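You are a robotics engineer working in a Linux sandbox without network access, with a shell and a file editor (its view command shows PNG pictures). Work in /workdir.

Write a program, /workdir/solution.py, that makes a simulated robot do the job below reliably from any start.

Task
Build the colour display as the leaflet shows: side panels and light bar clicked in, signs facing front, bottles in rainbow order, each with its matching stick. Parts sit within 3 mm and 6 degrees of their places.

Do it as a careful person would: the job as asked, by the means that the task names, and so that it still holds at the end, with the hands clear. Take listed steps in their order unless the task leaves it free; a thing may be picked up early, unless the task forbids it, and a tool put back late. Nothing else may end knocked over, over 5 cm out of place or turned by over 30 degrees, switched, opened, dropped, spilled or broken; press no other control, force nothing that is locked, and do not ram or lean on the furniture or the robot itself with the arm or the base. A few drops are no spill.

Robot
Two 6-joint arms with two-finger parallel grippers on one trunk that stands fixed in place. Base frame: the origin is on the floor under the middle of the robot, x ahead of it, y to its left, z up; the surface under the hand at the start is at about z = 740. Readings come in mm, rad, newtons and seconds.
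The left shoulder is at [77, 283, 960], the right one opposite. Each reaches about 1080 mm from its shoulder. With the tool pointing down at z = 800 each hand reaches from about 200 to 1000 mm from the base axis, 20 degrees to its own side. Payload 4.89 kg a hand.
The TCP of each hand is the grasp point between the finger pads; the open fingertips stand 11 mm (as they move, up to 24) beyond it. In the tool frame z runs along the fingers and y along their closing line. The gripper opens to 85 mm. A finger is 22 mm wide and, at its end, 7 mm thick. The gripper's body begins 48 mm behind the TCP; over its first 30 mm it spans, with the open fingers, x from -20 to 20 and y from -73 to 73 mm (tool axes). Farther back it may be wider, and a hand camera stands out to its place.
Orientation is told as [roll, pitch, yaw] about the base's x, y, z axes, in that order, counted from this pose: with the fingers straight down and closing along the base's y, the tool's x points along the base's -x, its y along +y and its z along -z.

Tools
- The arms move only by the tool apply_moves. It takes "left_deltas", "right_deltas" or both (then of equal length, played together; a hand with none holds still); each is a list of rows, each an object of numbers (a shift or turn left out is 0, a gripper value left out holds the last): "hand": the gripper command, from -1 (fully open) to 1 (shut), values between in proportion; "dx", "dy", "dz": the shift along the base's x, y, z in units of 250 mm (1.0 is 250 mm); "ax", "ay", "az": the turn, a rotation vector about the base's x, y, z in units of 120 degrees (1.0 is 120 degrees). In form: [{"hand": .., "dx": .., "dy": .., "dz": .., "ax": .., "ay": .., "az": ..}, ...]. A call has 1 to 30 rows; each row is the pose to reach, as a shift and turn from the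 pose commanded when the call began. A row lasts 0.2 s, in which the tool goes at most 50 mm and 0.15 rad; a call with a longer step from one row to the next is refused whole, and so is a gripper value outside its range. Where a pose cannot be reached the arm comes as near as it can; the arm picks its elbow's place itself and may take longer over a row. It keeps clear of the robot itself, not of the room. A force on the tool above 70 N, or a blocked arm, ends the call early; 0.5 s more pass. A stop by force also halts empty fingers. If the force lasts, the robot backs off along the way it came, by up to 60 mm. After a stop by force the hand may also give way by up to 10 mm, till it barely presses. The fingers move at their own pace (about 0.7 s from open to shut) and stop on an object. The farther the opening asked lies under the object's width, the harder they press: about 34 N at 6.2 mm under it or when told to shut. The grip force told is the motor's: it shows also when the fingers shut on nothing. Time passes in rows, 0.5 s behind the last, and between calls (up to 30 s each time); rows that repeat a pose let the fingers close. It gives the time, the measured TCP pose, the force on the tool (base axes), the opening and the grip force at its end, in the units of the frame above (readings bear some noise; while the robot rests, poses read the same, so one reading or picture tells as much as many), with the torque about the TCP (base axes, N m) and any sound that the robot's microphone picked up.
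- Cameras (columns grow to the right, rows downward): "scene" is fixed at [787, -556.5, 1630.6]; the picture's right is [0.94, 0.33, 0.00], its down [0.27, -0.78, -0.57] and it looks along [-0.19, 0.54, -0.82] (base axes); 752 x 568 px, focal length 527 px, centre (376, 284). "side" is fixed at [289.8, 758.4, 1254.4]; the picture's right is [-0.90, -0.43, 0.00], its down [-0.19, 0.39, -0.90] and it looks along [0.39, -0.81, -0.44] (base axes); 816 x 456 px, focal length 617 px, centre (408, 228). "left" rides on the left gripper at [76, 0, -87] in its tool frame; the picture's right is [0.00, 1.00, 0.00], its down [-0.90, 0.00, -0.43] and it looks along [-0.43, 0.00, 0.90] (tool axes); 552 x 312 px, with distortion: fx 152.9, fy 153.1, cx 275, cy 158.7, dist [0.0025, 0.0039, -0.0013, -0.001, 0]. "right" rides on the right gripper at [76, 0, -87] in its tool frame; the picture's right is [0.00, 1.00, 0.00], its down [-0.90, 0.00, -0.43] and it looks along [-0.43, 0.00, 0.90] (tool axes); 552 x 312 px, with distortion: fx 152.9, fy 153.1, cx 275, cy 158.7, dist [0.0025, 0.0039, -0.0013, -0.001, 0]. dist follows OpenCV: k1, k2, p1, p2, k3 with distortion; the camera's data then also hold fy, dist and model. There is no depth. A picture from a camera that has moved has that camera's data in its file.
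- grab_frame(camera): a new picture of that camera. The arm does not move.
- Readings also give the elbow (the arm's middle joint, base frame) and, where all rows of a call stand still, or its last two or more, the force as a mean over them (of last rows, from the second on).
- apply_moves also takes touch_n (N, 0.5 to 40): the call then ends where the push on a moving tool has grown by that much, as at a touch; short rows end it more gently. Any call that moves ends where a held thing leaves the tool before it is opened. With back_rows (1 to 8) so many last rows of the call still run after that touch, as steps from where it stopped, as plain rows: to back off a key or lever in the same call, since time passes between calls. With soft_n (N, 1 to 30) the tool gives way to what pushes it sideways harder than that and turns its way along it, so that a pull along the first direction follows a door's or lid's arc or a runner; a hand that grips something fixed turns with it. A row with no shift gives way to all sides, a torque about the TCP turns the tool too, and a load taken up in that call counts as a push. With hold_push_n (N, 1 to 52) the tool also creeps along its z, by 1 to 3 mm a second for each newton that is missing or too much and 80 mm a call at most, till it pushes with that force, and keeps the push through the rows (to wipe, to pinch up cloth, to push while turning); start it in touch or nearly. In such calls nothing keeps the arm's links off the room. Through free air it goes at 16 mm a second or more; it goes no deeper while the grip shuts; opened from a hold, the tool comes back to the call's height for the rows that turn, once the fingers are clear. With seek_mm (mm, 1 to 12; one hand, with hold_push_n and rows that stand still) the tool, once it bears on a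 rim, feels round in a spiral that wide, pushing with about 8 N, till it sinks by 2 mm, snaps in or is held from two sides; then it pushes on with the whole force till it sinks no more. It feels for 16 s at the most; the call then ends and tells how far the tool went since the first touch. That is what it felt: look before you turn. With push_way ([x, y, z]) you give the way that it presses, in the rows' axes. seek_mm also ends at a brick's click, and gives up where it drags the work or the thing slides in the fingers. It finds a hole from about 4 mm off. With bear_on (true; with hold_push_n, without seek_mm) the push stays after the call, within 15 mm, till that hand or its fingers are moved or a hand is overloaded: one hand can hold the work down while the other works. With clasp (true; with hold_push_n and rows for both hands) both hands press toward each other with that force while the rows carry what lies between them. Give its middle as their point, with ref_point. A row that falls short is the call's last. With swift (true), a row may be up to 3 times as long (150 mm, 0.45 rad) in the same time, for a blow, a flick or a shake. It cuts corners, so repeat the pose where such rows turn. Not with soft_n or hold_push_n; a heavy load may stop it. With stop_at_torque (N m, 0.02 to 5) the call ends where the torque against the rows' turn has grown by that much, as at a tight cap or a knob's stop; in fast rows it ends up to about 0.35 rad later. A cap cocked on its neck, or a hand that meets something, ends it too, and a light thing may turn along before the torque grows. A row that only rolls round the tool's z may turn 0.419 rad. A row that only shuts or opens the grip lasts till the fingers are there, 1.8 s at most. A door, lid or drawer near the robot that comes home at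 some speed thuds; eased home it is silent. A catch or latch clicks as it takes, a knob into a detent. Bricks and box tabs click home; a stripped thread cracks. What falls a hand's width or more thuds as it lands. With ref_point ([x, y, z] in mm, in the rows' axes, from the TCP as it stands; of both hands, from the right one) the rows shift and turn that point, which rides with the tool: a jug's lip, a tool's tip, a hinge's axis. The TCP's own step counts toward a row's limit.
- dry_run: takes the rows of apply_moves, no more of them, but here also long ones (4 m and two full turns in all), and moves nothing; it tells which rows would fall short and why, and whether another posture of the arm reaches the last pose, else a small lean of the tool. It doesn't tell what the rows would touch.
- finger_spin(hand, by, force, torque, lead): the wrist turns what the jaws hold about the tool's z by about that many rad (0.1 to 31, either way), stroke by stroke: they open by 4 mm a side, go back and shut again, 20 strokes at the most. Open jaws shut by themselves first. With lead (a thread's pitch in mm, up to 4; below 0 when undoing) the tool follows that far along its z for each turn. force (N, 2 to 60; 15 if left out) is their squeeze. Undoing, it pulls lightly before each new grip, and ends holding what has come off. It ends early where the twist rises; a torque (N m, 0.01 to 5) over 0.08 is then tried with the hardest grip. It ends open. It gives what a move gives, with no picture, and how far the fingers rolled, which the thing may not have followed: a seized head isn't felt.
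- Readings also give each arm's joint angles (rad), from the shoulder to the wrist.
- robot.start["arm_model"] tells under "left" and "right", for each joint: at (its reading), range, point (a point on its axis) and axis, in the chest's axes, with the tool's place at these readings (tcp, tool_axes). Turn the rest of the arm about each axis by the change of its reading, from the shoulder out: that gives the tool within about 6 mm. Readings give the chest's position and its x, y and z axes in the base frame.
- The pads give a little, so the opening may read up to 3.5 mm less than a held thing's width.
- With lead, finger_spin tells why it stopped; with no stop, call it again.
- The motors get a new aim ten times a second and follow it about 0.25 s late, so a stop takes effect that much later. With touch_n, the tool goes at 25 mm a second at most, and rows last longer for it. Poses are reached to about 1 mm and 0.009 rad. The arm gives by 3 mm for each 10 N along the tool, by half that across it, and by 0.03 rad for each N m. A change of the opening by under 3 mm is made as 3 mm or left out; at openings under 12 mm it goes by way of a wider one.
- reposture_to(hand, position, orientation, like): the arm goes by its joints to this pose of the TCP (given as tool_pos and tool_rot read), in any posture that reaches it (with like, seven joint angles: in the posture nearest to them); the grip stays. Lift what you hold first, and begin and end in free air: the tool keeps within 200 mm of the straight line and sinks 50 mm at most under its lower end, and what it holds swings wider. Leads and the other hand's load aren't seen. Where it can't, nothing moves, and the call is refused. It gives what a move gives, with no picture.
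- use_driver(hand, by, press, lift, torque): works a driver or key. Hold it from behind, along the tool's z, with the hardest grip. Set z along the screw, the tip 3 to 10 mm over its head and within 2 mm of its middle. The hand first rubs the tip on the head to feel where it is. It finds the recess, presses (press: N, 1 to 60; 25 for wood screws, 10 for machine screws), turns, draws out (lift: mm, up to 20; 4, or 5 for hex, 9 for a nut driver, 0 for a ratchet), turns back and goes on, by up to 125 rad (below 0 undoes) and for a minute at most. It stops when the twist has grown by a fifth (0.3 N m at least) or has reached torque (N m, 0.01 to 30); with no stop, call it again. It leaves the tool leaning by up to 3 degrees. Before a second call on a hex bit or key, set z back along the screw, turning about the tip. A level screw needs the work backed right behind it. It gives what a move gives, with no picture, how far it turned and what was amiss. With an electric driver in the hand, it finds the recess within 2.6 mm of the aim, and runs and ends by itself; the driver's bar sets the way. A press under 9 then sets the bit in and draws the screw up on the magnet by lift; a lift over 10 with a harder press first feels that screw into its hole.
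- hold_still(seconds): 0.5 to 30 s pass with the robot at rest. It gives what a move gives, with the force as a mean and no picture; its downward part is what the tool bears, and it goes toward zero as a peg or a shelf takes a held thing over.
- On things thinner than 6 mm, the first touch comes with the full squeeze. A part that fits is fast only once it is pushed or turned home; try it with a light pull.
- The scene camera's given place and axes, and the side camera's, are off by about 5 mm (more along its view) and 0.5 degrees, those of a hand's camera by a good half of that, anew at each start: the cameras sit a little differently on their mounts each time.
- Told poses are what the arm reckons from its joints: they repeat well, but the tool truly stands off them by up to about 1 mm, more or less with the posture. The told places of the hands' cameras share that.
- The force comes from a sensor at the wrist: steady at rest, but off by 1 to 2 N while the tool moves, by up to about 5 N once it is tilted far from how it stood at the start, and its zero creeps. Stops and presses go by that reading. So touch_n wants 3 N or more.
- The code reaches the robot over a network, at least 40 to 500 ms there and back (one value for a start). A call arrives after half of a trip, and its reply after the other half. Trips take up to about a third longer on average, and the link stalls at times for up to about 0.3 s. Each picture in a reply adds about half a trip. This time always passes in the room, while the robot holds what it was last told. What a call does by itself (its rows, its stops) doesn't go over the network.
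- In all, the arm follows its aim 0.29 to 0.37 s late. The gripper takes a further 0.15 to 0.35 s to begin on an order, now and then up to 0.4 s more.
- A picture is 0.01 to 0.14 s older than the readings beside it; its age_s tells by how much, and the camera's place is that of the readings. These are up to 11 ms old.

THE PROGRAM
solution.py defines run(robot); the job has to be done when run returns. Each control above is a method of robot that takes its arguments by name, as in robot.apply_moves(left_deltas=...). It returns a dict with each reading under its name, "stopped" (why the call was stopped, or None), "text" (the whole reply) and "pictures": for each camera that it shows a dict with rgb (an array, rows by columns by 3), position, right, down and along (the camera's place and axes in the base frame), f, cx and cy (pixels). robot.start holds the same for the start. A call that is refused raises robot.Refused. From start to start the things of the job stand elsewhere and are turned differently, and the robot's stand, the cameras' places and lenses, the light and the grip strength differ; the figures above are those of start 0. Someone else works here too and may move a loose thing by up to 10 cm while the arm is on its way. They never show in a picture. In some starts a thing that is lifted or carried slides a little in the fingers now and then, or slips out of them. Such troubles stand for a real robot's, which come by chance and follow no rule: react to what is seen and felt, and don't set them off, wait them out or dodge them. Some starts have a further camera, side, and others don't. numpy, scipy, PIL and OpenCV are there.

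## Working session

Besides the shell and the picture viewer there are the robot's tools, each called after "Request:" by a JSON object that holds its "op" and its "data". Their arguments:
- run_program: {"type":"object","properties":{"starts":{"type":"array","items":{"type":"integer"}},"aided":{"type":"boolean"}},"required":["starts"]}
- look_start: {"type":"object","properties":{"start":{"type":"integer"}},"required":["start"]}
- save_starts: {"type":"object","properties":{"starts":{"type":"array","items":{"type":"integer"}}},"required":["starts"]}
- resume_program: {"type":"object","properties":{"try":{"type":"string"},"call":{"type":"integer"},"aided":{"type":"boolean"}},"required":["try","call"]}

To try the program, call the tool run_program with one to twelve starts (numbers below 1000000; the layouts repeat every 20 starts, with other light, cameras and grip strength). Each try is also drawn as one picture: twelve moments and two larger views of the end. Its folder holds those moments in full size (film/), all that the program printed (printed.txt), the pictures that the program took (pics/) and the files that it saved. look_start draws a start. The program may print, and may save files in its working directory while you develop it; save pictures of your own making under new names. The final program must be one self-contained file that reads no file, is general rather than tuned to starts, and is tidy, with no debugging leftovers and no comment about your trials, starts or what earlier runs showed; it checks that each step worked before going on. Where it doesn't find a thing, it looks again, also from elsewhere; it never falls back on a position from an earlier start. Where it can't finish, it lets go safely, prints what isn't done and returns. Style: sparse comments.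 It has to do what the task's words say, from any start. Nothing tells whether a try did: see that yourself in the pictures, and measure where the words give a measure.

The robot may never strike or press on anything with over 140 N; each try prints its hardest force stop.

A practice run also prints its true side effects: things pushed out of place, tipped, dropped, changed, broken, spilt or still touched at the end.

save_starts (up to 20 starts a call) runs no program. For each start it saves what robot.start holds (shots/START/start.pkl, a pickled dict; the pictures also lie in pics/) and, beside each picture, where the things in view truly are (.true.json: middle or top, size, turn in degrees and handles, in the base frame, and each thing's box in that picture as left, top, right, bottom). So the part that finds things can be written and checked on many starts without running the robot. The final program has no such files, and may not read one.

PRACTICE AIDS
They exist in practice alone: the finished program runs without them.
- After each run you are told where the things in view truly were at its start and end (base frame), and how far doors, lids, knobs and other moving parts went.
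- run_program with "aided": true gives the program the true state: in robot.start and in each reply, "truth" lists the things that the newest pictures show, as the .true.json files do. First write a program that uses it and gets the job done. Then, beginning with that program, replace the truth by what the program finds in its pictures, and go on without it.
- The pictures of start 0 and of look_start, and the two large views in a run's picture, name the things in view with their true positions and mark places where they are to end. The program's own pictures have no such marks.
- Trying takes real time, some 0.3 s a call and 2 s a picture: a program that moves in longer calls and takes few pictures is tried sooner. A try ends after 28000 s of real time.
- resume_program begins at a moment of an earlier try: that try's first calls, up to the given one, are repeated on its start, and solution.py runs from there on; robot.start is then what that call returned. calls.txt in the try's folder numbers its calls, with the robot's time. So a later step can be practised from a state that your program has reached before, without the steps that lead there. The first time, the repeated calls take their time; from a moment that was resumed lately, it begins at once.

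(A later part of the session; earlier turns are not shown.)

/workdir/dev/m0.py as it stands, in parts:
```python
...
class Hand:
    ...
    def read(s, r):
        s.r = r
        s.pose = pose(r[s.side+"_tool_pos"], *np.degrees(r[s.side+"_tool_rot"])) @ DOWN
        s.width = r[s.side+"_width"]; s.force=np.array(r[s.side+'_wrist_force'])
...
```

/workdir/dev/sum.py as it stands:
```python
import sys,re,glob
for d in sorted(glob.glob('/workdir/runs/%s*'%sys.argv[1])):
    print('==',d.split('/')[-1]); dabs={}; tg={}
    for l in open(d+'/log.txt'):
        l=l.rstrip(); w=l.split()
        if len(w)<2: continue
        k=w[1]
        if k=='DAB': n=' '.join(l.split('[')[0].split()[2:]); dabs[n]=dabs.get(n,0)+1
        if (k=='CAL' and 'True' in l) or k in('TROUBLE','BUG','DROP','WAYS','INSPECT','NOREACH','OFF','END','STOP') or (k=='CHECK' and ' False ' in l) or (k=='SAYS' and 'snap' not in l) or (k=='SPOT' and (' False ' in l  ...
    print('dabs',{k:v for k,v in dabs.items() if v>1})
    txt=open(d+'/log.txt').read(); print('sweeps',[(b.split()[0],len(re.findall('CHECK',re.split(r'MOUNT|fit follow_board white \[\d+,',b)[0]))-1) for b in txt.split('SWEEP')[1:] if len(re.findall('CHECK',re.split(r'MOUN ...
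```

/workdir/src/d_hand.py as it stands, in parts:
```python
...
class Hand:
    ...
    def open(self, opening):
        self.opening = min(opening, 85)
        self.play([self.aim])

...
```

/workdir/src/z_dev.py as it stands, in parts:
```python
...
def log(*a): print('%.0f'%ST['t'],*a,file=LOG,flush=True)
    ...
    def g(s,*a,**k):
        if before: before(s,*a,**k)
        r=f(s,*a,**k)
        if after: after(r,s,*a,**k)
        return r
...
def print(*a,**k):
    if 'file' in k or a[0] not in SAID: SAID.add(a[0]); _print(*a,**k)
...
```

View /workdir/start0/pics/000_scene.png

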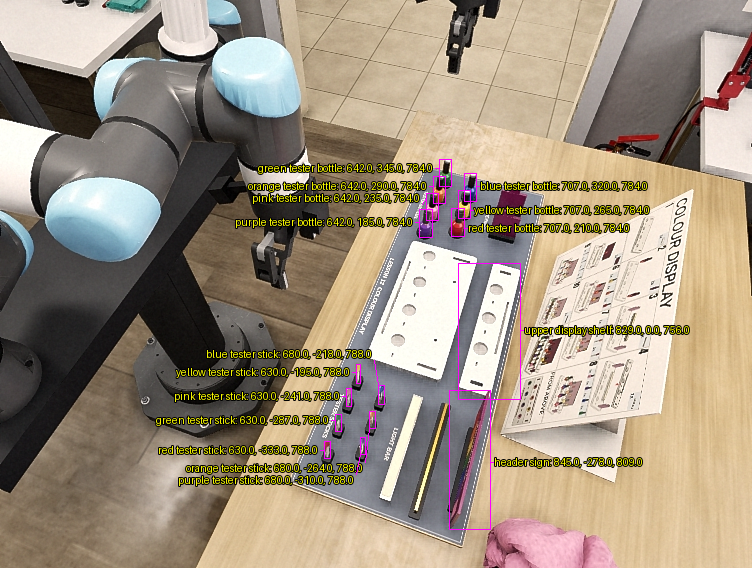

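```bash
cd /workdir; ls runs/022_start35 runs/022_start35/film; grep -c . runs/022_start35/log.txt; python3 dev/sum.py 022_start35; python3 dev/sum.py 022_start36; python3 dev/sum.py 022_start30; df -h /workdir | tail -1
```

```text
runs/022_start35:
calls.txt
film
film.png
log.txt
pics
printed.txt
shots.pkl
solution.py

runs/022_start35/film:
00_0s.png
01_54s.png
02_151s.png
03_236s.png
04_385s.png
05_603s.png
06_926s.png
07_1145s.png
08_1409s.png
09_1757s.png
10_2287s.png
11_2692s.png
2516
== 022_start35
205 SAYS right stopped in row 7 (right hand): the held thing left the tool; the commanded pose is now the measured one
205 TROUBLE Failed: it left the fingers ['attempt', 'safe', 'mount', 'put', 'travel', 'follow', 'play', 'read']
218 SPOT light bar False [ 6.7 -170.8 98.6 0. -0. 0.2]
262 SPOT light bar True [237.5 -89.1 5.4 -87.5 -89.9 90.1]
276 OFF right [ 949.4 -88.5 1027.9 0. -10. -0.1] [-23.1 -16.5 -22.52] [ 0. -0.01 0. ]
290 STOP right [ 0.3 -0.1 0.1] [-1.37 -0.17 36.41]
294 TROUBLE Failed: the fingers didn't get it ['attempt', 'safe', 'mount', 'take', 'take_fallen', 'close_on']
303 OFF right [ 963.9 -86.3 1051.4 0. -10. -0.1] [-55.14 43.84 -72.9 ] [-0. -0.01 0. ]
307 SPOT light bar False [ 237.3 -84.6 5.4 172.9 -89.7 -169.8]
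352 SPOT light bar True [251. -68.3 3. 1. 0.7 1.8]
370 OFF right [900. -71. 956.6 0.7 -1. 91.7] [-12.87 -0.59 -2.07] [ 0. -0.02 -0.17]
379 TROUBLE Failed: the fingers didn't get it ['attempt', 'safe', 'mount', 'take', 'close_on']
383 OFF right [877.8 19.4 896.9 0. -10. -0.2] [ 17.72 -90.92 19.74] [-0.15 0.12 1.63]
385 OFF right [ 987.4 -71. 1054.9 0. -10. -0.2] [ -93.62 -1.19 -126.18] [-0.15 0.12 1.63]
391 SPOT light bar False [249.8 -69.1 3.5 0.1 -0. 3.7]
436 SPOT light bar True [ 283. -61. 4.1 172. -89.5 -162.4]
450 OFF right [ 994.8 -63.1 1054.6 0. -10. -0.2] [-67.09 -49.9 -48.72] [ 0. -0. 0.]
453 OFF right [915. -2.8 966.9 0. -10. -0.2] [ 7.66 -89.34 35.28] [ 0. -0.01 0. ]
457 OFF right [ 921.6 -109.9 810.5 -0.3 -0.3 99.4] [ -1.59 15.16 194.44] [ 0.13 -0.12 -1.52]
463 STOP right [ 0.5 -0.5 -0.3] [-0.65 -0.6 37.83]
467 TROUBLE Failed: the fingers didn't get it ['attempt', 'safe', 'mount', 'take', 'take_fallen', 'close_on']
471 OFF right [898.8 25.6 934.1 0. -10. -0.2] [ 19.63 -136.62 -42.15] [-0.16 0.11 1.73]
473 OFF right [1008.4 -64.8 1042.8 0. -10. -0.2] [ -92.59 -46.86 -128.94] [-0.16 0.1 1.73]
475 OFF right [ 898. -154.4 935.5 0. -10. -0.2] [16.09 42.08 -6.63] [-0.17 0.1 1.73]
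476 SPOT light bar False [ 281.3 -60.2 8.1 131. -89.6 -121.2]
480 OFF right [ 515.2 -479.7 969.2 0. -0. -0.4] [396.58 366.94 -27.84] [-0.02 -0.04 1.74]
518 SPOT light bar True [213.4 153.3 2.5 -0.9 -1. 8.3]
539 TROUBLE Failed: it isn't where it was ['attempt', 'safe', 'mount', 'take']
549 OFF left [ 952.5 151.3 1038.2 0. -10. -0.1] [-14.14 10.61 -12.49] [ 0. -0.01 0. ]
553 SPOT light bar False [215.9 151.4 2.5 -0.9 -1. 8. ]
592 SPOT light bar True [245.6 175.2 -2.9 0.2 -69.2 9.4]
610 OFF left [ 957.7 175. 1047.7 0. -10. -0.1] [-15.49 10.7 -14.03] [-0. -0.01 -0. ]
623 STOP left [ 0.1 -1. -0.1] [ 0.14 0.16 36.97]
627 TROUBLE Failed: the fingers didn't get it ['attempt', 'safe', 'mount', 'take', 'take_fallen', 'close_on']
636 OFF left [ 970.9 172.8 1052.7 0. -10. -0.1] [-27.72 21.79 -18.53] [-0. -0.01 -0. ]
640 SPOT light bar False [244.9 174.9 4.4 -23.1 -89.4 32.7]
679 SPOT light bar True [251.3 174.6 5.7 80.6 89.9 -90.4]
698 OFF left [ 963.2 169.5 1051.6 0. -10. -0.1] [-21.65 14.94 -15.79] [-0. -0.01 0. ]
710 STOP left [ 0. -0.5 0.1] [-1.13 0.29 36.91]
714 TROUBLE Failed: the fingers didn't get it ['attempt', 'safe', 'mount', 'take', 'take_fallen', 'close_on']
1436 OFF left [ 977.1 173.6 1053.9 0. -10. -0.3] [-32.41 24.46 -19.23] [-0. -0. 0.]
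1440 SPOT light bar False [250. 177.5 5. 160.7 89.8 -10. ]
1482 SPOT light bar True [275.4 41.8 5.6 105.8 -89.9 -97.3]
1501 OFF left [ 986.7 39.8 1054.8 0. -10. -0.3] [-64.24 48.02 -57.02] [-0. -0.01 0. ]
1503 OFF left [906.4 -19.8 950.3 0. -10. -0.3] [10.21 86.65 43.41] [-0. -0.01 0. ]
1504 NOREACH left [[913.0, -5.0, 835.0, 0.0, -0.0, -82.0], [559.0, 14.0, 839.0, -45.0, 0.0, -0.0]]
1504 NOREACH left [[913.0, -5.0, 835.0, 0.0, -0.0, -82.0], [559.0, 14.0, 839.0, -45.0, 0.0, -0.0]]
1513 OFF left [900.5 84.1 810.3 0.1 -0. -81.8] [ -8.81 0.83 132.99] [-0. -0. 0.]
1518 STOP left [ 1. -1. 0.6] [-1.16 0.03 36.49]
1522 TROUBLE Failed: the fingers didn't get it ['attempt', 'safe', 'mount', 'take', 'take_fallen', 'close_on']
1525 OFF left [891.5 130.2 920.1 0. -10. -0.3] [ 7.44 -44.61 6.01] [ 0.13 0.13 -1.42]
1528 OFF left [1000.9 39.6 1054.8 0. -10. -0.3] [-104.13 46.82 -116.62] [ 0.13 0.13 -1.42]
1532 OFF left [890.4 -49.8 923. 0. -10. -0.3] [ 0.49 63.68 8.62] [ 0.09 0.06 -0.64]
1533 SPOT light bar False [ 275. 41.8 7.4 -171.4 -89.9 179.7]
1575 SPOT light bar True [241.7 211.3 2.8 0.2 -0.9 8.2]
1595 TROUBLE Failed: it isn't where it was ['attempt', 'safe', 'mount', 'take']
1605 OFF left [ 978.8 211. 1054.5 0. -10. -0.1] [-29.72 24. -8.92] [ 0. -0. -0.]
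1609 SPOT light bar False [242.2 211.2 2.7 0.2 -0.9 8.2]
1627 OFF left [736.9 270.3 924.5 0. -0. -0.1] [-1.6 0.66 -0.81] [-0. 0. -0.]
1653 SPOT light bar True [260.5 175.2 5.3 81.1 -89.8 -72.9]
1670 OFF left [ 971.4 175.4 1053. 0. -10. -0.1] [-27.51 20.23 -18.29] [ 0. -0. -0.]
1684 STOP left [ 0.5 -0.4 0.6] [-0.87 -0.55 34.72]
1688 TROUBLE Failed: the fingers didn't get it ['attempt', 'safe', 'mount', 'take', 'take_fallen', 'close_on']
1698 OFF left [ 986.2 176.1 1054.9 0. -10. -0.1] [-39.97 32.2 -18.4 ] [-0. -0. -0.]
1702 SPOT light bar False [ 260.4 177.8 4.2 173.8 -89.9 -165.7]
1745 SPOT light bar True [ 266.9 177.9 5.5 145.8 -89.9 -138.4]
1763 OFF left [ 977.8 178.2 1054.5 0. -10. -0.1] [-32.28 23.49 -18.52] [ 0. -0. 0.]
1775 OFF left [904.1 132.2 808.5 0.1 -0.2 -82.7] [-1.46 0.16 1.18] [-0. -0. -0.]
1777 OFF left [904.1 132.2 808.5 0.1 -0.2 -82.7] [-0.56 -0.04 1.78] [-0. -0. -0.]
1778 TROUBLE Failed: it is out of reach ['attempt', 'safe', 'mount', 'take', 'take_fallen', 'travel', 'follow']
1789 OFF left [ 992.5 177. 1054.9 0. -10. -0.1] [-45.48 36.98 -17.1 ] [ 0. -0. 0.]
1793 SPOT light bar False [ 266.7 178.6 5.4 -119.5 -89.7 126.9]
1835 SPOT light bar True [ 288.3 16.8 5.4 163.6 -89.6 -156.4]
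1853 OFF left [ 998.9 17.1 1054.9 0. -10. -0.1] [-79.86 59.38 -62.2 ] [-0. -0. 0.]
1856 OFF left [918.7 -42.7 974.8 0. -10. -0.1] [ -2.24 109.33 18.53] [-0.01 -0.01 0. ]
1857 NOREACH left [[924.0, -31.0, 839.0, 0.0, -0.0, -83.0], [559.0, 14.0, 839.0, -45.0, 0.0, -0.0]]
1857 NOREACH left [[924.0, -31.0, 839.0, 0.0, -0.0, -83.0], [559.0, 14.0, 839.0, -45.0, 0.0, -0.0]]
1857 NOREACH left [[913.0, 58.0, 838.0, 0.0, -0.0, -83.0], [514.0, 14.0, 839.0, -45.0, 0.0, -0.0]]
1857 NOREACH left [[913.0, 58.0, 838.0, 0.0, -0.0, -83.0], [514.0, 14.0, 839.0, -45.0, 0.0, -0.0]]
1857 NOREACH left [[925.0, -36.0, 839.0, 0.0, -0.0, -83.0], [561.0, 14.0, 839.0, -45.0, 0.0, -0.0]]
1857 NOREACH left [[925.0, -36.0, 839.0, 0.0, -0.0, -83.0], [561.0, 14.0, 839.0, -45.0, 0.0, -0.0]]
1861 OFF left [912.3 63. 813.2 0.3 -0.2 -83. ] [ 0.4 4.36 181.45] [-0.12 -0.13 1.24]
1867 STOP left [ 0.4 -1. 0.7] [-0.9 -0.2 33.34]
1871 TROUBLE Failed: the fingers didn't get it ['attempt', 'safe', 'mount', 'take', 'take_fallen', 'close_on']
1875 OFF left [902.8 103.8 946.2 0. -10. -0.1] [ 5.56 -39.15 -91.04] [ 0.13 0.12 -1.44]
1877 OFF left [1012.7 13.5 1018.3 0. -10. -0.1] [-106.67 51.76 -141.87] [ 0.14 0.12 -1.44]
1879 OFF left [902.5 -76.2 946.5 0. -10. -0.1] [ 2.01 141.64 -55.16] [ 0.14 0.11 -1.44]
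1880 SPOT light bar False [ 286.7 15.1 10.5 -138.5 -89.6 145.6]
1884 OFF left [ 616.6 -149.4 924.4 0. -10. -0.1] [285.58 215.84 -13.04] [ 0.14 0.1 -1.44]
1886 OFF left [737. 80.3 924.4 0. 10. -0.1] [163.37 -13.64 0.06] [-0.11 -0.19 -1.44]
1919 SPOT light bar True [251.3 212. 2.7 0.6 -1.8 7.3]
1940 TROUBLE Failed: it isn't where it was ['attempt', 'safe', 'mount', 'take']
1951 OFF left [ 988.2 211.7 1054.9 0. -10. -0.1] [-36.84 29.55 -11.77] [-0. -0. 0.]
1955 SPOT light bar False [251.4 211.5 2.7 0.6 -1.8 7.3]
1998 SPOT light bar True [281. 85. 5. 10.3 -89.8 -3.1]
2016 OFF left [ 992.3 86. 1054.9 0. -10. -0.1] [-60.15 43.82 -39.47] [-0. -0.01 0. ]
2019 OFF left [912.2 26.1 959.9 0. -10. -0.1] [ 0.62 19.72 15.19] [-0. -0.01 0. ]
2020 NOREACH left [[918.0, 38.0, 838.0, 0.0, -0.0, -83.0], [559.0, 14.0, 839.0, -45.0, 0.0, -0.0]]
2020 NOREACH left [[918.0, 38.0, 838.0, 0.0, -0.0, -83.0], [559.0, 14.0, 839.0, -45.0, 0.0, -0.0]]
2030 STOP left [ 0.4 -0.8 1.3] [-0.72 0.58 36.36]
2034 TROUBLE Failed: the fingers didn't get it ['attempt', 'safe', 'mount', 'take', 'take_fallen', 'close_on']
2069 OFF left [1006.1 83. 1043.1 0. -10. -0.4] [-71.68 58.43 -26.54] [-0. -0. 0.]
2073 SPOT light bar False [ 279.7 87.3 10.1 -129. -89.7 136.6]
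2115 SPOT light bar True [ 287.1 39.7 6.8 166.3 -87.2 -158.5]
2134 OFF left [ 998.2 37.3 1054.9 0. -10. -0.4] [-74.09 56.05 -54.92] [-0. -0.01 0. ]
2137 OFF left [917.8 -22.2 974.3 0. -10. -0.4] [ 2.94 105.07 25.42] [-0. -0.01 0. ]
2138 NOREACH left [[925.0, -18.0, 839.0, 0.0, -0.0, -83.0], [559.0, 14.0, 839.0, -45.0, 0.0, -0.0]]
2138 NOREACH left [[925.0, -18.0, 839.0, 0.0, -0.0, -83.0], [559.0, 14.0, 839.0, -45.0, 0.0, 0.0]]
2142 OFF left [913.9 71.9 813.6 0.2 -0.4 -83.1] [ 2.66 11.06 188.29] [-0.11 -0.14 1.24]
2148 STOP left [ 0.4 -0.7 1. ] [-1.05 0.32 33.28]
2152 TROUBLE Failed: the fingers didn't get it ['attempt', 'safe', 'mount', 'take', 'take_fallen', 'close_on']
2156 OFF left [904.2 117.5 944.1 0. -10. -0.4] [ 5.78 -44.63 -72.12] [ 0.13 0.12 -1.44]
2158 OFF left [1013.6 26.7 1018.3 0. -10. -0.4] [-105.38 46.85 -131.58] [ 0.14 0.11 -1.44]
2160 OFF left [902.9 -62.5 946.5 0. -10. -0.4] [ 3.56 136.56 -45.08] [ 0.14 0.11 -1.44]
2161 SPOT light bar False [ 287.6 28.7 11.3 -121.3 -89.5 128.3]
2165 OFF left [ 616.5 -149.4 924.3 0. -10. -0.1] [288.38 224.25 -9.07] [ 0.14 0.1 -1.44]
2167 OFF left [737. 80.4 924.3 0. 10. -0.1] [166.09 -4.59 4.03] [-0.11 -0.19 -1.44]
2200 SPOT light bar True [252.5 225.8 3. -0. -1.5 7.2]
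2220 TROUBLE Failed: it isn't where it was ['attempt', 'safe', 'mount', 'take']
2228 OFF left [ 989.5 225.7 1054.7 0. -10. -0.1] [-36.89 29.11 -8.51] [-0. -0. 0.]
2232 SPOT light bar False [252.9 225.8 2.9 -0. -1.5 7.2]
2262 OFF right [616.8 150.4 924.3 0. -10. -0.1] [-1.42 1.15 -0.42] [ 0. -0. 0.01]
2276 SPOT light bar True [ 271.4 177.1 6.3 -127.4 89.7 60. ]
2293 OFF left [ 983.1 172.6 1054.7 0. -10. -0.1] [-38.38 27.13 -18.11] [ 0. -0.01 -0. ]
2306 STOP left [ 0.5 -0.7 0.2] [-0.76 -0.08 34.28]
2310 TROUBLE Failed: the fingers didn't get it ['attempt', 'safe', 'mount', 'take', 'take_fallen', 'close_on']
2320 OFF left [ 997.4 177. 1054.7 0. -10. -0.1] [-49.53 40.43 -16.31] [-0. -0. 0.]
2324 SPOT light bar False [271.5 178.4 6.6 111.1 89.8 -61.8]
2366 SPOT light bar True [ 286.1 95.6 6.8 -171.6 88.2 14.8]
2384 OFF left [ 997.6 91.3 1054.7 0. -10. -0.1] [-63.92 47.38 -38.01] [-0. -0. 0.]
2386 OFF left [917.6 31.4 973.8 0. -10. -0.1] [ 6.74 65. 31.27] [-0. -0.01 0. ]
2398 STOP left [ 0.7 -0.6 0.3] [-6.18 1.2 28.49]
2402 TROUBLE Failed: the fingers didn't get it ['attempt', 'safe', 'mount', 'take', 'take_fallen', 'close_on']
2411 OFF left [1011.5 92.5 1018.1 0. -10. -0.1] [-75.41 60.63 5.62] [ 0. -0.01 0. ]
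2415 SPOT light bar False [285.5 93.7 11. 164.9 78.2 -8.9]
2458 SPOT light bar True [ 287.8 87.6 6.6 169.2 -88.6 -162.8]
2477 OFF left [ 998.8 88.3 1054.7 0. -10. -0.1] [-65.65 48.98 -37.31] [-0. -0. 0.]
2480 OFF left [918.7 28.4 973.8 0. -10. -0.1] [ 7.51 77. 36.37] [-0. -0.01 0. ]
2481 NOREACH left [[924.0, 40.0, 839.0, 0.0, -0.0, -84.0], [559.0, 14.0, 839.0, -45.0, 0.0, -0.0]]
2481 NOREACH left [[924.0, 40.0, 839.0, 0.0, -0.0, -84.0], [559.0, 14.0, 839.0, -45.0, 0.0, -0.0]]
2485 OFF left [914.1 129.8 813.4 0.1 -0.3 -83.8] [ 7.16 -18.59 198.85] [-0.1 -0.13 1.18]
2491 STOP left [ 0.6 -0.8 0.6] [-0.93 0.6 36.05]
2495 TROUBLE Failed: the fingers didn't get it ['attempt', 'safe', 'mount', 'take', 'take_fallen', 'close_on']
2498 OFF left [903.2 175.2 945.2 0. -10. -0.1] [ 9.18 -44.95 -9.81] [ 0.13 0.13 -1.46]
2500 OFF left [1013.1 85.1 1018.1 0. -10. -0.1] [-102.83 45.86 -67.78] [ 0.13 0.12 -1.46]
2505 OFF left [903. -4.8 946. 0. -10. -0.1] [-1.14 27.25 1.27] [ 0.04 0.02 -0.28]
2506 SPOT light bar False [ 287.2 86.6 10.7 -110.3 -89.7 116.6]
2548 SPOT light bar True [281.7 144.4 85.8 89.9 -0. -70.9]
2560 OFF right [ 515.7 -479.4 969.4 0. -0. -0.1] [-0.14 1.85 0.4 ] [0.01 0. 0.01]
2567 OFF left [ 993.9 138.8 1054.8 0. -10. -0.1] [-53.43 38.37 -21.8 ] [-0. -0.01 0. ]
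2571 NOREACH left [[915.0, 138.0, 964.0, -0.0, 0.0, 9.0], [537.0, 30.0, 855.0, -0.0, 45.0, 90.0]]
2571 NOREACH left [[915.0, 138.0, 964.0, -0.0, 0.0, 9.0], [537.0, 30.0, 855.0, -0.0, 45.0, 90.0]]
2571 NOREACH left [[915.0, 138.0, 964.0, -0.0, 0.0, 9.0], [537.0, 30.0, 855.0, -0.0, 45.0, 90.0]]
2571 NOREACH left [[915.0, 138.0, 964.0, -0.0, 0.0, 9.0], [537.0, 30.0, 855.0, -0.0, 45.0, 90.0]]
2571 NOREACH left [[915.0, 138.0, 969.0, -0.0, 0.0, 9.0], [537.0, 31.0, 856.0, -0.0, 45.0, 90.0]]
2571 NOREACH left [[915.0, 138.0, 969.0, -0.0, 0.0, 9.0], [537.0, 31.0, 856.0, -0.0, 45.0, 90.0]]
2571 NOREACH left [[915.0, 138.0, 969.0, -0.0, 0.0, 9.0], [537.0, 31.0, 856.0, -0.0, 45.0, 90.0]]
2571 NOREACH left [[915.0, 138.0, 969.0, -0.0, 0.0, 9.0], [537.0, 31.0, 856.0, -0.0, 45.0, 90.0]]
2571 NOREACH left [[915.0, 138.0, 974.0, -0.0, 0.0, 9.0], [537.0, 33.0, 858.0, -0.0, 45.0, 90.0]]
2571 NOREACH left [[915.0, 138.0, 974.0, -0.0, 0.0, 9.0], [537.0, 33.0, 858.0, -0.0, 45.0, 90.0]]
2571 NOREACH left [[915.0, 138.0, 974.0, -0.0, 0.0, 9.0], [537.0, 33.0, 858.0, -0.0, 45.0, 90.0]]
2571 NOREACH left [[915.0, 138.0, 974.0, -0.0, 0.0, 9.0], [537.0, 33.0, 858.0, -0.0, 45.0, 90.0]]
2571 NOREACH left [[915.0, 138.0, 979.0, -0.0, 0.0, 9.0], [537.0, 35.0, 860.0, -0.0, 45.0, 90.0]]
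2571 NOREACH left [[915.0, 138.0, 979.0, -0.0, 0.0, 9.0], [537.0, 35.0, 860.0, -0.0, 45.0, 90.0]]
2571 NOREACH left [[915.0, 138.0, 979.0, -0.0, 0.0, 9.0], [537.0, 35.0, 860.0, -0.0, 45.0, 90.0]]
2571 NOREACH left [[915.0, 138.0, 979.0, -0.0, 0.0, 9.0], [537.0, 35.0, 860.0, -0.0, 45.0, 90.0]]
2571 NOREACH left [[915.0, 138.0, 984.0, -0.0, 0.0, 9.0], [537.0, 37.0, 862.0, -0.0, 45.0, 90.0]]
2571 NOREACH left [[915.0, 138.0, 984.0, -0.0, 0.0, 9.0], [537.0, 37.0, 862.0, -0.0, 45.0, 90.0]]
2571 NOREACH left [[915.0, 138.0, 984.0, -0.0, 0.0, 9.0], [537.0, 37.0, 862.0, -0.0, 45.0, 90.0]]
2571 NOREACH left [[915.0, 138.0, 984.0, -0.0, 0.0, 9.0], [537.0, 37.0, 862.0, -0.0, 45.0, 90.0]]
2571 TROUBLE Failed: it lies where the fingers can't get at it ['attempt', 'safe', 'mount', 'take', 'take_fallen']
2580 OFF left [1008.1 137.8 1030.4 0. -10. -0.1] [-63.84 51.83 0.93] [-0. -0.01 0. ]
2584 SPOT light bar False [282.1 139.8 91.1 89.6 -0.4 -81.3]
2625 SPOT light bar True [ 278.9 179.6 6. -154.3 -89.9 160.6]
2643 OFF left [ 990.1 180.1 1054.8 0. -10. -0.1] [-43.33 31.49 -16. ] [ 0. -0.01 0. ]
2658 STOP left [ 1. -0.8 0.1] [-1.31 0.34 37.41]
2662 TROUBLE Failed: the fingers didn't get it ['attempt', 'safe', 'mount', 'take', 'take_fallen', 'close_on']
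2692 END {'yellow stick': 2, 'pink stick': 2}
dabs {'header sign': 2, 'front sign': 2}
sweeps [('orange', 2), ('yellow', 0)] 8
== 022_start36
168 INSPECT right side panel [-3.4 0.5 74.8 -0.6 -9.5 -0.1]
264 SAYS right stopped in row 4 (right hand): the held thing left the tool; the commanded pose is now the measured one
264 TROUBLE Failed: it left the fingers ['attempt', 'safe', 'mount', 'take', 'shift', 'play', 'read']
275 SPOT shelf True [131.7 0.9 -0.3 -0. 0. 0.7] ERR [-0. -0.7 -0.2] tilt 0/0.0
307 CHECK shelf False [-0.4 0.1 -0.4 -0.1 -0.3 0.1] ERR [ -0.2 -27.8 12.4] tilt 15/0.3
318 SPOT shelf False [39.7 0.3 73.7 -0.1 -0.3 0.1] ERR [ -0.2 -27.8 12.4] tilt 15/0.3
362 SPOT shelf True [243.8 169. 0.8 0.1 -0. 177.8] ERR [204.5 140.2 -60.4] tilt 15/0.1
376 NOREACH left [[942.0, 117.0, 817.0, 0.0, 0.0, 88.0], [737.0, -51.0, 845.0, 0.0, -0.0, -90.0]]
376 NOREACH left [[942.0, 117.0, 817.0, -0.0, -0.0, -92.0], [737.0, -51.0, 845.0, -0.0, 0.0, 90.0]]
376 NOREACH right [[942.0, 117.0, 817.0, 0.0, 0.0, 88.0], [737.0, -51.0, 845.0, 0.0, -0.0, -90.0]]
376 NOREACH right [[942.0, 117.0, 817.0, -0.0, -0.0, -92.0], [737.0, -51.0, 845.0, -0.0, 0.0, 90.0]]
383 OFF left [1021.2 117. 1052.2 -0. -10. -0.2] [-62.22 46.78 -85.05] [ 0. -0.01 0. ]
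386 OFF left [941. 57.3 919.4 -0. -10. -0.2] [ 4.3 43.59 24.27] [-0. -0.01 -0. ]
386 TROUBLE Failed: it isn't where it was ['attempt', 'safe', 'mount', 'take', 'take_fallen']
393 OFF left [1031.5 116.8 1053.8 -0. -10. -0.2] [-71.6 58.37 -80.38] [ 0. -0. -0.]
396 SPOT shelf False [243.8 169. 0.8 0.1 -0. 177.8] ERR [204.5 140.2 -60.4] tilt 15/0.1
434 SPOT shelf True [ 77.5 30.2 53.6 102.3 -72.1 -101.6] ERR [ 30.7 2. -15.1] tilt 15/93.7
455 TROUBLE Failed: it isn't where it was ['attempt', 'safe', 'mount', 'take', 'take_fallen']
465 SPOT shelf False [ 77.4 30.3 53.6 102.3 -72.1 -101.6] ERR [ 30.7 2. -15.1] tilt 15/93.7
509 SPOT shelf True [240.5 163.6 0.3 0. 0. 176.1] ERR [201.3 134.7 -60.9] tilt 15/0.0
522 NOREACH left [[938.0, 112.0, 816.0, -0.0, 0.0, 86.0], [737.0, -51.0, 845.0, 0.0, -0.0, -90.0]]
522 NOREACH left [[938.0, 112.0, 816.0, 0.0, -0.0, -94.0], [737.0, -51.0, 845.0, -0.0, 0.0, 90.0]]
522 NOREACH right [[938.0, 112.0, 816.0, -0.0, 0.0, 86.0], [737.0, -51.0, 845.0, 0.0, -0.0, -90.0]]
522 NOREACH right [[938.0, 112.0, 816.0, 0.0, -0.0, -94.0], [737.0, -51.0, 845.0, -0.0, 0.0, 90.0]]
528 OFF left [1018.1 111.6 1051.1 -0. -10. -0.2] [-61.16 46.17 -84.9 ] [-0. -0. 0.]
531 OFF left [937.9 51.9 915.5 -0. -10. -0.2] [ 2.35 29.69 18.75] [-0. -0.01 0. ]
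531 TROUBLE Failed: it isn't where it was ['attempt', 'safe', 'mount', 'take', 'take_fallen']
538 OFF left [1028.3 111.4 1053.3 -0. -10. -0.2] [-69.44 56.37 -84.37] [-0. -0. 0.]
542 SPOT shelf False [240.5 163.6 0.3 0. 0. 176.1] ERR [201.3 134.7 -60.9] tilt 15/0.0
580 SPOT shelf True [246.3 175.7 0.8 0.1 -0. 172.6] ERR [207.2 146.9 -60.4] tilt 15/0.1
593 NOREACH left [[944.0, 124.0, 817.0, 0.0, 0.0, 82.0], [737.0, -51.0, 845.0, 0.0, -0.0, -90.0]]
593 NOREACH left [[944.0, 124.0, 817.0, -0.0, -0.0, -98.0], [737.0, -51.0, 845.0, -0.0, 0.0, 90.0]]
593 NOREACH right [[944.0, 124.0, 817.0, 0.0, 0.0, 82.0], [737.0, -51.0, 845.0, 0.0, -0.0, -90.0]]
593 NOREACH right [[944.0, 124.0, 817.0, -0.0, -0.0, -98.0], [737.0, -51.0, 845.0, -0.0, 0.0, 90.0]]
599 OFF left [1023.9 123.8 1052.2 -0. -10. -0.2] [-64.65 48.02 -77.55] [-0. -0.01 0. ]
603 OFF left [943.7 64.1 923.3 -0. -10. -0.2] [ 4.76 50.84 28.99] [-0.01 -0.01 0. ]
604 TROUBLE Failed: it isn't where it was ['attempt', 'safe', 'mount', 'take', 'take_fallen']
609 OFF left [1034.2 123.6 1054.2 -0. -10. -0.2] [-72.61 58.63 -79.06] [-0. -0. 0.]
612 SPOT shelf False [246.3 175.7 0.8 0.1 -0. 172.6] ERR [207.2 146.9 -60.4] tilt 15/0.1
651 SPOT shelf True [ 52.3 33.6 48.3 -104.5 -73.6 -74.6] ERR [ 19.7 5.5 -20.4] tilt 15/94.0
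670 TROUBLE Failed: it isn't where it was ['attempt', 'safe', 'mount', 'take', 'take_fallen']
710 INSPECT green bottle [ 5. -0. 84.4 -0. -4.1 0. ] ERR [ 1.2 -0.6 0.4] tilt 5/6.0
1011 CHECK front sign False [-0.7 0. -0. 0. -1. 0. ]
1022 SPOT front sign True [-85.7 -0.2 60.7 0.2 -21.7 0.1]
1030 TROUBLE Failed: it isn't where it was ['attempt', 'safe', 'mount', 'take']
1043 SPOT front sign True [-60.2 0.2 6. -0.2 -0.2 -0. ]
1060 OFF right [632.8 -50.6 830.8 -6. 0. 89.7] [-0.1 0.11 2.42] [-0. -0.01 0. ]
1061 OFF right [632.8 -50.6 830.8 -6. 0. 89.7] [-0.3 0.01 2.02] [-0. -0.01 0. ]
1062 TROUBLE Failed: it is out of reach ['attempt', 'safe', 'mount', 'put', 'travel', 'follow']
1077 SPOT front sign False [-60.1 -5.6 29.8 0. -6.3 -1.2]
1121 SPOT front sign True [-59.6 -2.7 14.4 -1.5 -21.8 0.6]
1186 SPOT shelf False [ 53.3 24.5 47.9 -104.5 -73.6 -76.6] ERR [-63.3 8.5 19.6] tilt 90/94.0
1230 SPOT shelf True [205.6 -90. -0.8 -0.1 -0. 89.5] ERR [ 85.4 -101.4 -21.6] tilt 90/0.1
1251 TROUBLE Failed: it isn't where it was ['attempt', 'safe', 'mount', 'take']
1258 OFF right [ 995.4 -124.7 1019.4 -0. -10. 1.8] [-61.5 44.97 -66.38] [ 0. -0.01 0. ]
1262 SPOT shelf False [205.3 -90.2 -0.8 -0.1 -0. 89.5] ERR [ 85.4 -101.4 -21.6] tilt 90/0.1
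1306 SPOT shelf True [139.5 10.8 55.2 -4.6 88.4 163.2] ERR [ 9.7 -1.3 27.6] tilt 90/88.4
1329 TROUBLE Failed: it isn't where it was ['attempt', 'safe', 'mount', 'take', 'take_fallen']
1338 SPOT shelf False [139.6 11. 55.2 -4.6 88.4 163.2] ERR [ 9.7 -1.3 27.6] tilt 90/88.4
1383 SPOT shelf True [135. 12.4 47.1 29.6 -89.2 -38.9] ERR [ 5. -0.4 19.4] tilt 90/89.3
1406 TROUBLE Failed: it isn't where it was ['attempt', 'safe', 'mount', 'take', 'take_fallen']
1416 SPOT shelf False [135.1 12.1 47.2 29.6 -89.2 -38.9] ERR [ 5. -0.4 19.4] tilt 90/89.3
1460 SPOT shelf True [ 130.3 12.2 30.9 13.2 87.6 -178.1] ERR [ 0.2 -0.3 3.3] tilt 90/87.6
1482 TROUBLE Failed: it lies where the fingers can't get at it ['attempt', 'safe', 'mount', 'take', 'take_fallen']
1492 SPOT shelf False [130.2 12.5 28.4 157.2 89.4 -33.9] ERR [ 0.3 -0.1 0.4] tilt 90/90.6
1536 SPOT shelf True [205.6 -75.5 -0.6 0.1 0. -91.5] ERR [ 85.2 -87. -21.6] tilt 90/0.1
1556 TROUBLE Failed: it isn't where it was ['attempt', 'safe', 'mount', 'take']
1563 OFF right [ 995.2 -110.3 1018.8 -0. -10. 1.7] [-67.76 49.89 -74.33] [ 0. -0. -0.]
1567 SPOT shelf False [205.4 -75.4 -0.7 0.1 0. -91.5] ERR [ 85.2 -87. -21.6] tilt 90/0.1
1612 SPOT shelf True [133.2 14.9 67.5 -51.9 89.4 117. ] ERR [ 3.4 2.2 39.6] tilt 90/89.6
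1634 TROUBLE Failed: it isn't where it was ['attempt', 'safe', 'mount', 'take', 'take_fallen']
1644 SPOT shelf False [133.4 14.6 67.7 -51.9 89.4 117. ] ERR [ 3.4 2.2 39.6] tilt 90/89.6
1687 SPOT shelf True [129.6 12.2 32.9 -1.3 -87.5 -9.7] ERR [-0.4 -0.4 5.1] tilt 90/87.5
1708 TROUBLE Failed: it lies where the fingers can't get at it ['attempt', 'safe', 'mount', 'take', 'take_fallen']
1934 SPOT shelf False [ 130.1 12.5 28. -159.5 -89.3 148.4] ERR [ 0.2 -0.1 0.2] tilt 90/90.7
1978 SPOT shelf True [129.6 12.4 31.9 8.3 87.6 177.2] ERR [-0.3 -0.2 4.5] tilt 90/87.7
2002 TROUBLE Failed: it lies where the fingers can't get at it ['attempt', 'safe', 'mount', 'take', 'take_fallen']
2012 SPOT shelf False [130.2 12.5 28.3 157.5 89.3 -33.7] ERR [0.2 0.1 0.6] tilt 90/90.7
2056 SPOT shelf True [129.2 12.3 32.5 1.3 87.6 170.3] ERR [-0.8 -0.2 5.1] tilt 90/87.6
2079 TROUBLE Failed: it lies where the fingers can't get at it ['attempt', 'safe', 'mount', 'take', 'take_fallen']
2089 SPOT shelf False [129.9 12.9 28.8 162.9 88.9 -28.2] ERR [0.1 0.2 0.9] tilt 90/91.1
2134 SPOT shelf True [206.7 -76.6 -0.9 -0.2 0. 92.3] ERR [ 86.3 -88. -21.7] tilt 90/0.2
2155 TROUBLE Failed: it isn't where it was ['attempt', 'safe', 'mount', 'take']
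2163 OFF right [ 996.3 -111.4 1018.9 -0. -10. 1.7] [-67.88 49.67 -74.16] [ 0. -0. -0.]
2166 SPOT shelf False [206.7 -76.6 -0.9 -0.2 0. 92.3] ERR [ 86.3 -88. -21.7] tilt 90/0.2
2210 SPOT shelf True [ 132.6 16.9 67.3 -175.4 89.1 -6.5] ERR [ 2.6 4.3 39.4] tilt 90/90.9
2233 TROUBLE Failed: it isn't where it was ['attempt', 'safe', 'mount', 'take', 'take_fallen']
2243 SPOT shelf False [ 132.6 17. 67.5 -175.4 89.1 -6.6] ERR [ 2.6 4.3 39.4] tilt 90/90.9
2287 SPOT shelf True [ 129.9 12.5 31.8 11.2 87.7 -179.9] ERR [ 0. -0.3 4.2] tilt 90/87.7
2309 TROUBLE Failed: it lies where the fingers can't get at it ['attempt', 'safe', 'mount', 'take', 'take_fallen']
2319 SPOT shelf False [130.2 12.6 29.1 157.9 89.3 -33.2] ERR [ 0.2 -0. 1.1] tilt 90/90.6
2363 SPOT shelf True [129.5 12.6 32.3 11. 87.6 179.9] ERR [-0.5 -0. 4.7] tilt 90/87.6
2386 TROUBLE Failed: it lies where the fingers can't get at it ['attempt', 'safe', 'mount', 'take', 'take_fallen']
2396 SPOT shelf False [130.2 12.9 28.4 159.3 89.2 -31.8] ERR [0.3 0.1 0.1] tilt 90/90.7
2440 SPOT shelf True [206.1 -75.5 -0.6 0.1 0. -91.9] ERR [ 85.8 -87. -21.8] tilt 90/0.1
2461 TROUBLE Failed: it isn't where it was ['attempt', 'safe', 'mount', 'take']
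2491 END {'upper display shelf': 90, 'header sign': 7}
dabs {'right side panel': 10, 'green bottle': 2, 'purple bottle': 2, 'front sign': 4}
sweeps [('blue', 0), ('green', 2), ('blue', 3), ('purple', 3), ('purple', 0), ('pink', 2)] 9
== 022_start30
322 INSPECT header sign [ 0.2 0.1 115.3 0.2 -0.1 90. ] ERR [ 0.3 -0.3 -0.6] tilt 1/0.7
991 CHECK front sign False [-0.2 0. -0. -0.1 -0.3 0.1]
1002 SPOT front sign False [-58.9 -0.7 8.6 -0.1 -0.3 0.2]
1048 SPOT front sign True [-58.2 -0.1 6.9 -0.3 -6.8 -0. ]
1072 OFF right [ 532.6 -100. 830.3 -6. 0. 90.1] [0.14 0.18 2.48] [ 0. -0. -0.]
1090 INSPECT front sign [-0.3 -2.3 45.1 0.2 -1.6 89.9]
1108 INSPECT front sign [ -0.1 -4.4 42.1 -0.1 -11.5 90.2]
1117 CHECK front sign False [ 0. -0. 0. 0. 0. 0.]
1128 SPOT front sign False [-59.1 -0.1 8. 0. 0. 0.1]
1174 SPOT front sign True [-58.1 0. 7.1 -0.1 -7.1 -0. ]
1197 OFF right [ 534.1 -108.5 830.5 -6. 0. 90. ] [0.1 0.09 3.13] [ 0. -0. -0.]
1199 OFF right [ 534.1 -108.5 830.5 -6. 0. 90. ] [0.1 0.19 1.83] [ 0. -0. -0.]
1200 TROUBLE Failed: it is out of reach ['attempt', 'safe', 'mount', 'put', 'travel', 'follow']
1216 SPOT front sign True [-58.4 -5.2 12.6 -3.3 -6.3 0.1]
1253 OFF left [587.1 -58.6 959.2 -0. -10. -3.9] [-1.72 -0.69 -0.3 ] [-0. -0.01 -0.01]
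1268 CHECK yellow bottle False [ 0.3 0.1 0.2 -0.4 0.8 -0. ] ERR [ 27.5 -57.7 84.9] tilt 90/0.9
1280 SPOT yellow bottle False [ 31. -57.7 78.8 -0.3 0.8 -0. ] ERR [ 27.5 -57.7 84.9] tilt 90/0.9
1327 SPOT yellow bottle True [ -1.1 32.8 29.2 -173. 89.2 99.6] ERR [ 0.3 -0.3 -0.1] tilt 90/90.8
1344 TROUBLE Failed: it lies where the fingers can't get at it ['attempt', 'safe', 'mount', 'take', 'take_fallen']
1357 SPOT yellow bottle True [-0.5 32.6 30.1 90.7 -0. 1.9] ERR [ 0.6 -0.5 0.7] tilt 90/90.7
1368 TROUBLE Failed: it lies where the fingers can't get at it ['attempt', 'safe', 'mount', 'take', 'take_fallen']
1381 SPOT yellow bottle True [ -0.4 32.8 29.7 179.4 89.2 91.2] ERR [ 0.3 -0.2 0.3] tilt 90/90.8
1391 TROUBLE Failed: it lies where the fingers can't get at it ['attempt', 'safe', 'mount', 'take', 'take_fallen']
1404 SPOT yellow bottle True [ -0.2 32.8 29.7 179.4 89.2 90.9] ERR [ 0.3 -0.3 0.4] tilt 90/90.8
1414 TROUBLE Failed: it lies where the fingers can't get at it ['attempt', 'safe', 'mount', 'take', 'take_fallen']
1428 SPOT yellow bottle True [ -0.6 32.8 29.9 -179. -89.2 -89.2] ERR [ 0.3 -0.2 0.4] tilt 90/90.8
1438 TROUBLE Failed: it lies where the fingers can't get at it ['attempt', 'safe', 'mount', 'take', 'take_fallen']
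1451 SPOT yellow bottle True [ -0.5 33. 29.6 -179.5 -89.5 -88.3] ERR [ 0.6 -0.1 0.4] tilt 90/90.5
1461 TROUBLE Failed: it lies where the fingers can't get at it ['attempt', 'safe', 'mount', 'take', 'take_fallen']
1474 SPOT yellow bottle True [ -0.3 32.6 29.8 179.5 -89.3 -88. ] ERR [ 0.4 -0.4 0.4] tilt 90/90.7
1484 TROUBLE Failed: it lies where the fingers can't get at it ['attempt', 'safe', 'mount', 'take', 'take_fallen']
1889 SPOT yellow bottle True [ -1. 32.7 30.4 -177.8 -89.4 -90.3] ERR [ 0. -0.4 1.2] tilt 90/90.6
1899 TROUBLE Failed: it lies where the fingers can't get at it ['attempt', 'safe', 'mount', 'take', 'take_fallen']
1911 SPOT yellow bottle True [ -0.8 32.6 30.3 177.8 89.2 89.9] ERR [ 0.2 -0.5 0.7] tilt 90/90.8
1921 TROUBLE Failed: it lies where the fingers can't get at it ['attempt', 'safe', 'mount', 'take', 'take_fallen']
1934 SPOT yellow bottle True [ -0.1 32.8 29.5 178.3 89.2 89.8] ERR [ 0.6 -0.2 0.1] tilt 90/90.8
1944 TROUBLE Failed: it lies where the fingers can't get at it ['attempt', 'safe', 'mount', 'take', 'take_fallen']
1957 SPOT yellow bottle True [ -0.9 32.6 30.3 -178.2 -89.4 -89.9] ERR [ 0.2 -0.6 0.7] tilt 90/90.6
1967 TROUBLE Failed: it lies where the fingers can't get at it ['attempt', 'safe', 'mount', 'take', 'take_fallen']
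1980 SPOT yellow bottle True [ -1.1 32.6 30.6 -178.8 -89.4 -89.4] ERR [ 0.1 -0.3 1. ] tilt 90/90.6
1990 TROUBLE Failed: it lies where the fingers can't get at it ['attempt', 'safe', 'mount', 'take', 'take_fallen']
2003 SPOT yellow bottle True [ -0.2 32.6 29.3 179.8 89.2 91.6] ERR [ 0.6 -0.4 -0.1] tilt 90/90.8
2013 TROUBLE Failed: it lies where the fingers can't get at it ['attempt', 'safe', 'mount', 'take', 'take_fallen']
2026 SPOT yellow bottle True [-0.4 32.8 29.7 90.6 -0. 2. ] ERR [ 0.5 -0.3 0.4] tilt 90/90.6
2036 TROUBLE Failed: it lies where the fingers can't get at it ['attempt', 'safe', 'mount', 'take', 'take_fallen']
2068 END {'yellow bottle': 90, 'orange stick': 2}
dabs {'right side panel': 3, 'left side panel': 2, 'header sign': 10, 'pink stick': 2, 'front sign': 5}
sweeps [('red', 2), ('orange', 3), ('yellow', 2), ('pink', 2), ('header', 1), ('orange', 3), ('yellow', 2), ('green', 3), ('blue', 3), ('blue', 0), ('purple', 3), ('pink', 3)] 18
/dev/vda        252G  2.8G   79G   4% /
```

```bash
cd /workdir; cat > dev/slips.py <<'E'
import glob,re,sys
for d in sorted(glob.glob('/workdir/runs/*')):
    try: L=open(d+'/log.txt').read().split('\n')
    except: continue
    if d.split('/')[-1][:3]<sys.argv[1]: continue
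    ev=[]; g=None; n=0
    for l in L:
        w=l.split()
        if len(w)<2: continue
        if w[1]=='GRIP': g=(int(w[0]),' '.join(l.split('[')[0].split()[3:-1])); n+=1
        if g and ('left the tool' in l or ('TROUBLE' in l and 'left the fingers' in l and (not ev or ev[-1][2]!=g[0]))): ev.append(('OUT',g[1],g[0],int(w[0])-g[0]))
        if g and w[1]=='INSPECT' and not any(e[2]==g[0] for e in ev): ev.append(('ins',g[1],g[0],re.sub(r' +',' ',re.findall(r'\[[^]]*\]',l)[0])))
    print(d.split('/')[-1],n,'DROPS' if any(' DROP ' in l for l in L) else '',*[f'\n     {e[0]} {e[1]} {e[3]}' for e in ev[:6] if e[0]=='OUT' or not any(' DROP ' in l for l in L)])
E
python3 dev/slips.py 012
```

```text
014_start3 22 
014_start4 26  
     ins yellow stick [ 2.3 0.3 77.5 -0.5 -9.1 0.1] 
     ins purple stick [ 1.6 -0.2 76. 0. -6.8 0. ] 
     ins front sign [ 0.5 0.9 45.7 0.4 -0.2 90. ]
015_start0 20  
     ins orange bottle [-2. -0. 79.2 0.5 -9.5 -0. ]
015_start13 20 
015_start2 22  
     ins front sign [ 0.6 -1.6 45.8 0. -0.8 90.1]
015_start9 20 
016_start1 0 
016_start10 0 
016_start11 0 
016_start12 0 
016_start14 0 
016_start16 0 
016_start18 0 
016_start19 0 
016_start5 0 
016_start6 0 
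016_start7 0 
016_start8 0 
017_start1 20 
017_start12 20  
     ins right side panel [ -3.9 0.2 71.7 -0.1 -10.6 -0. ]
017_start5 20  
     ins right side panel [-1.8 -0.2 81.3 -0.6 -8.6 0.2] 
     OUT light bar 2 
     OUT front sign 4
017_start6 20 
018_start1 0 
019_start13 1 DROPS
019_start3 1 DROPS
019_start4 1 DROPS
019_start9 1 DROPS
020_start13 47 DROPS
020_start3 33 DROPS
020_start4 19 DROPS 
     OUT left side panel 80
020_start9 22 DROPS 
     OUT right side panel 44 
     OUT right side panel 131
021_start20 0 
021_start25 0 
021_start27 0 
021_start28 0 
021_start30 0 
021_start31 0 
021_start34 21  
     OUT purple stick 4
021_start35 0 
021_start36 0 
021_start37 0 
021_start38 0 
021_start39 0 
022_start20 20  
     ins header sign [ 0.1 -0.3 128.3 0.1 -0.1 90.1]
022_start25 20 
022_start27 20  
     ins front sign [-0.1 -0.4 45.8 -1.1 -0.4 90.3]
022_start28 20 
022_start30 23  
     ins header sign [ 0.2 0.1 115.3 0.2 -0.1 90. ] 
     ins front sign [-0.3 -2.3 45.1 0.2 -1.6 89.9]
022_start31 20 
022_start35 20  
     OUT light bar 4
022_start36 16  
     ins right side panel [-3.4 0.5 74.8 -0.6 -9.5 -0.1] 
     OUT shelf 2 
     ins green bottle [ 5. -0. 84.4 -0. -4.1 0. ]
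```

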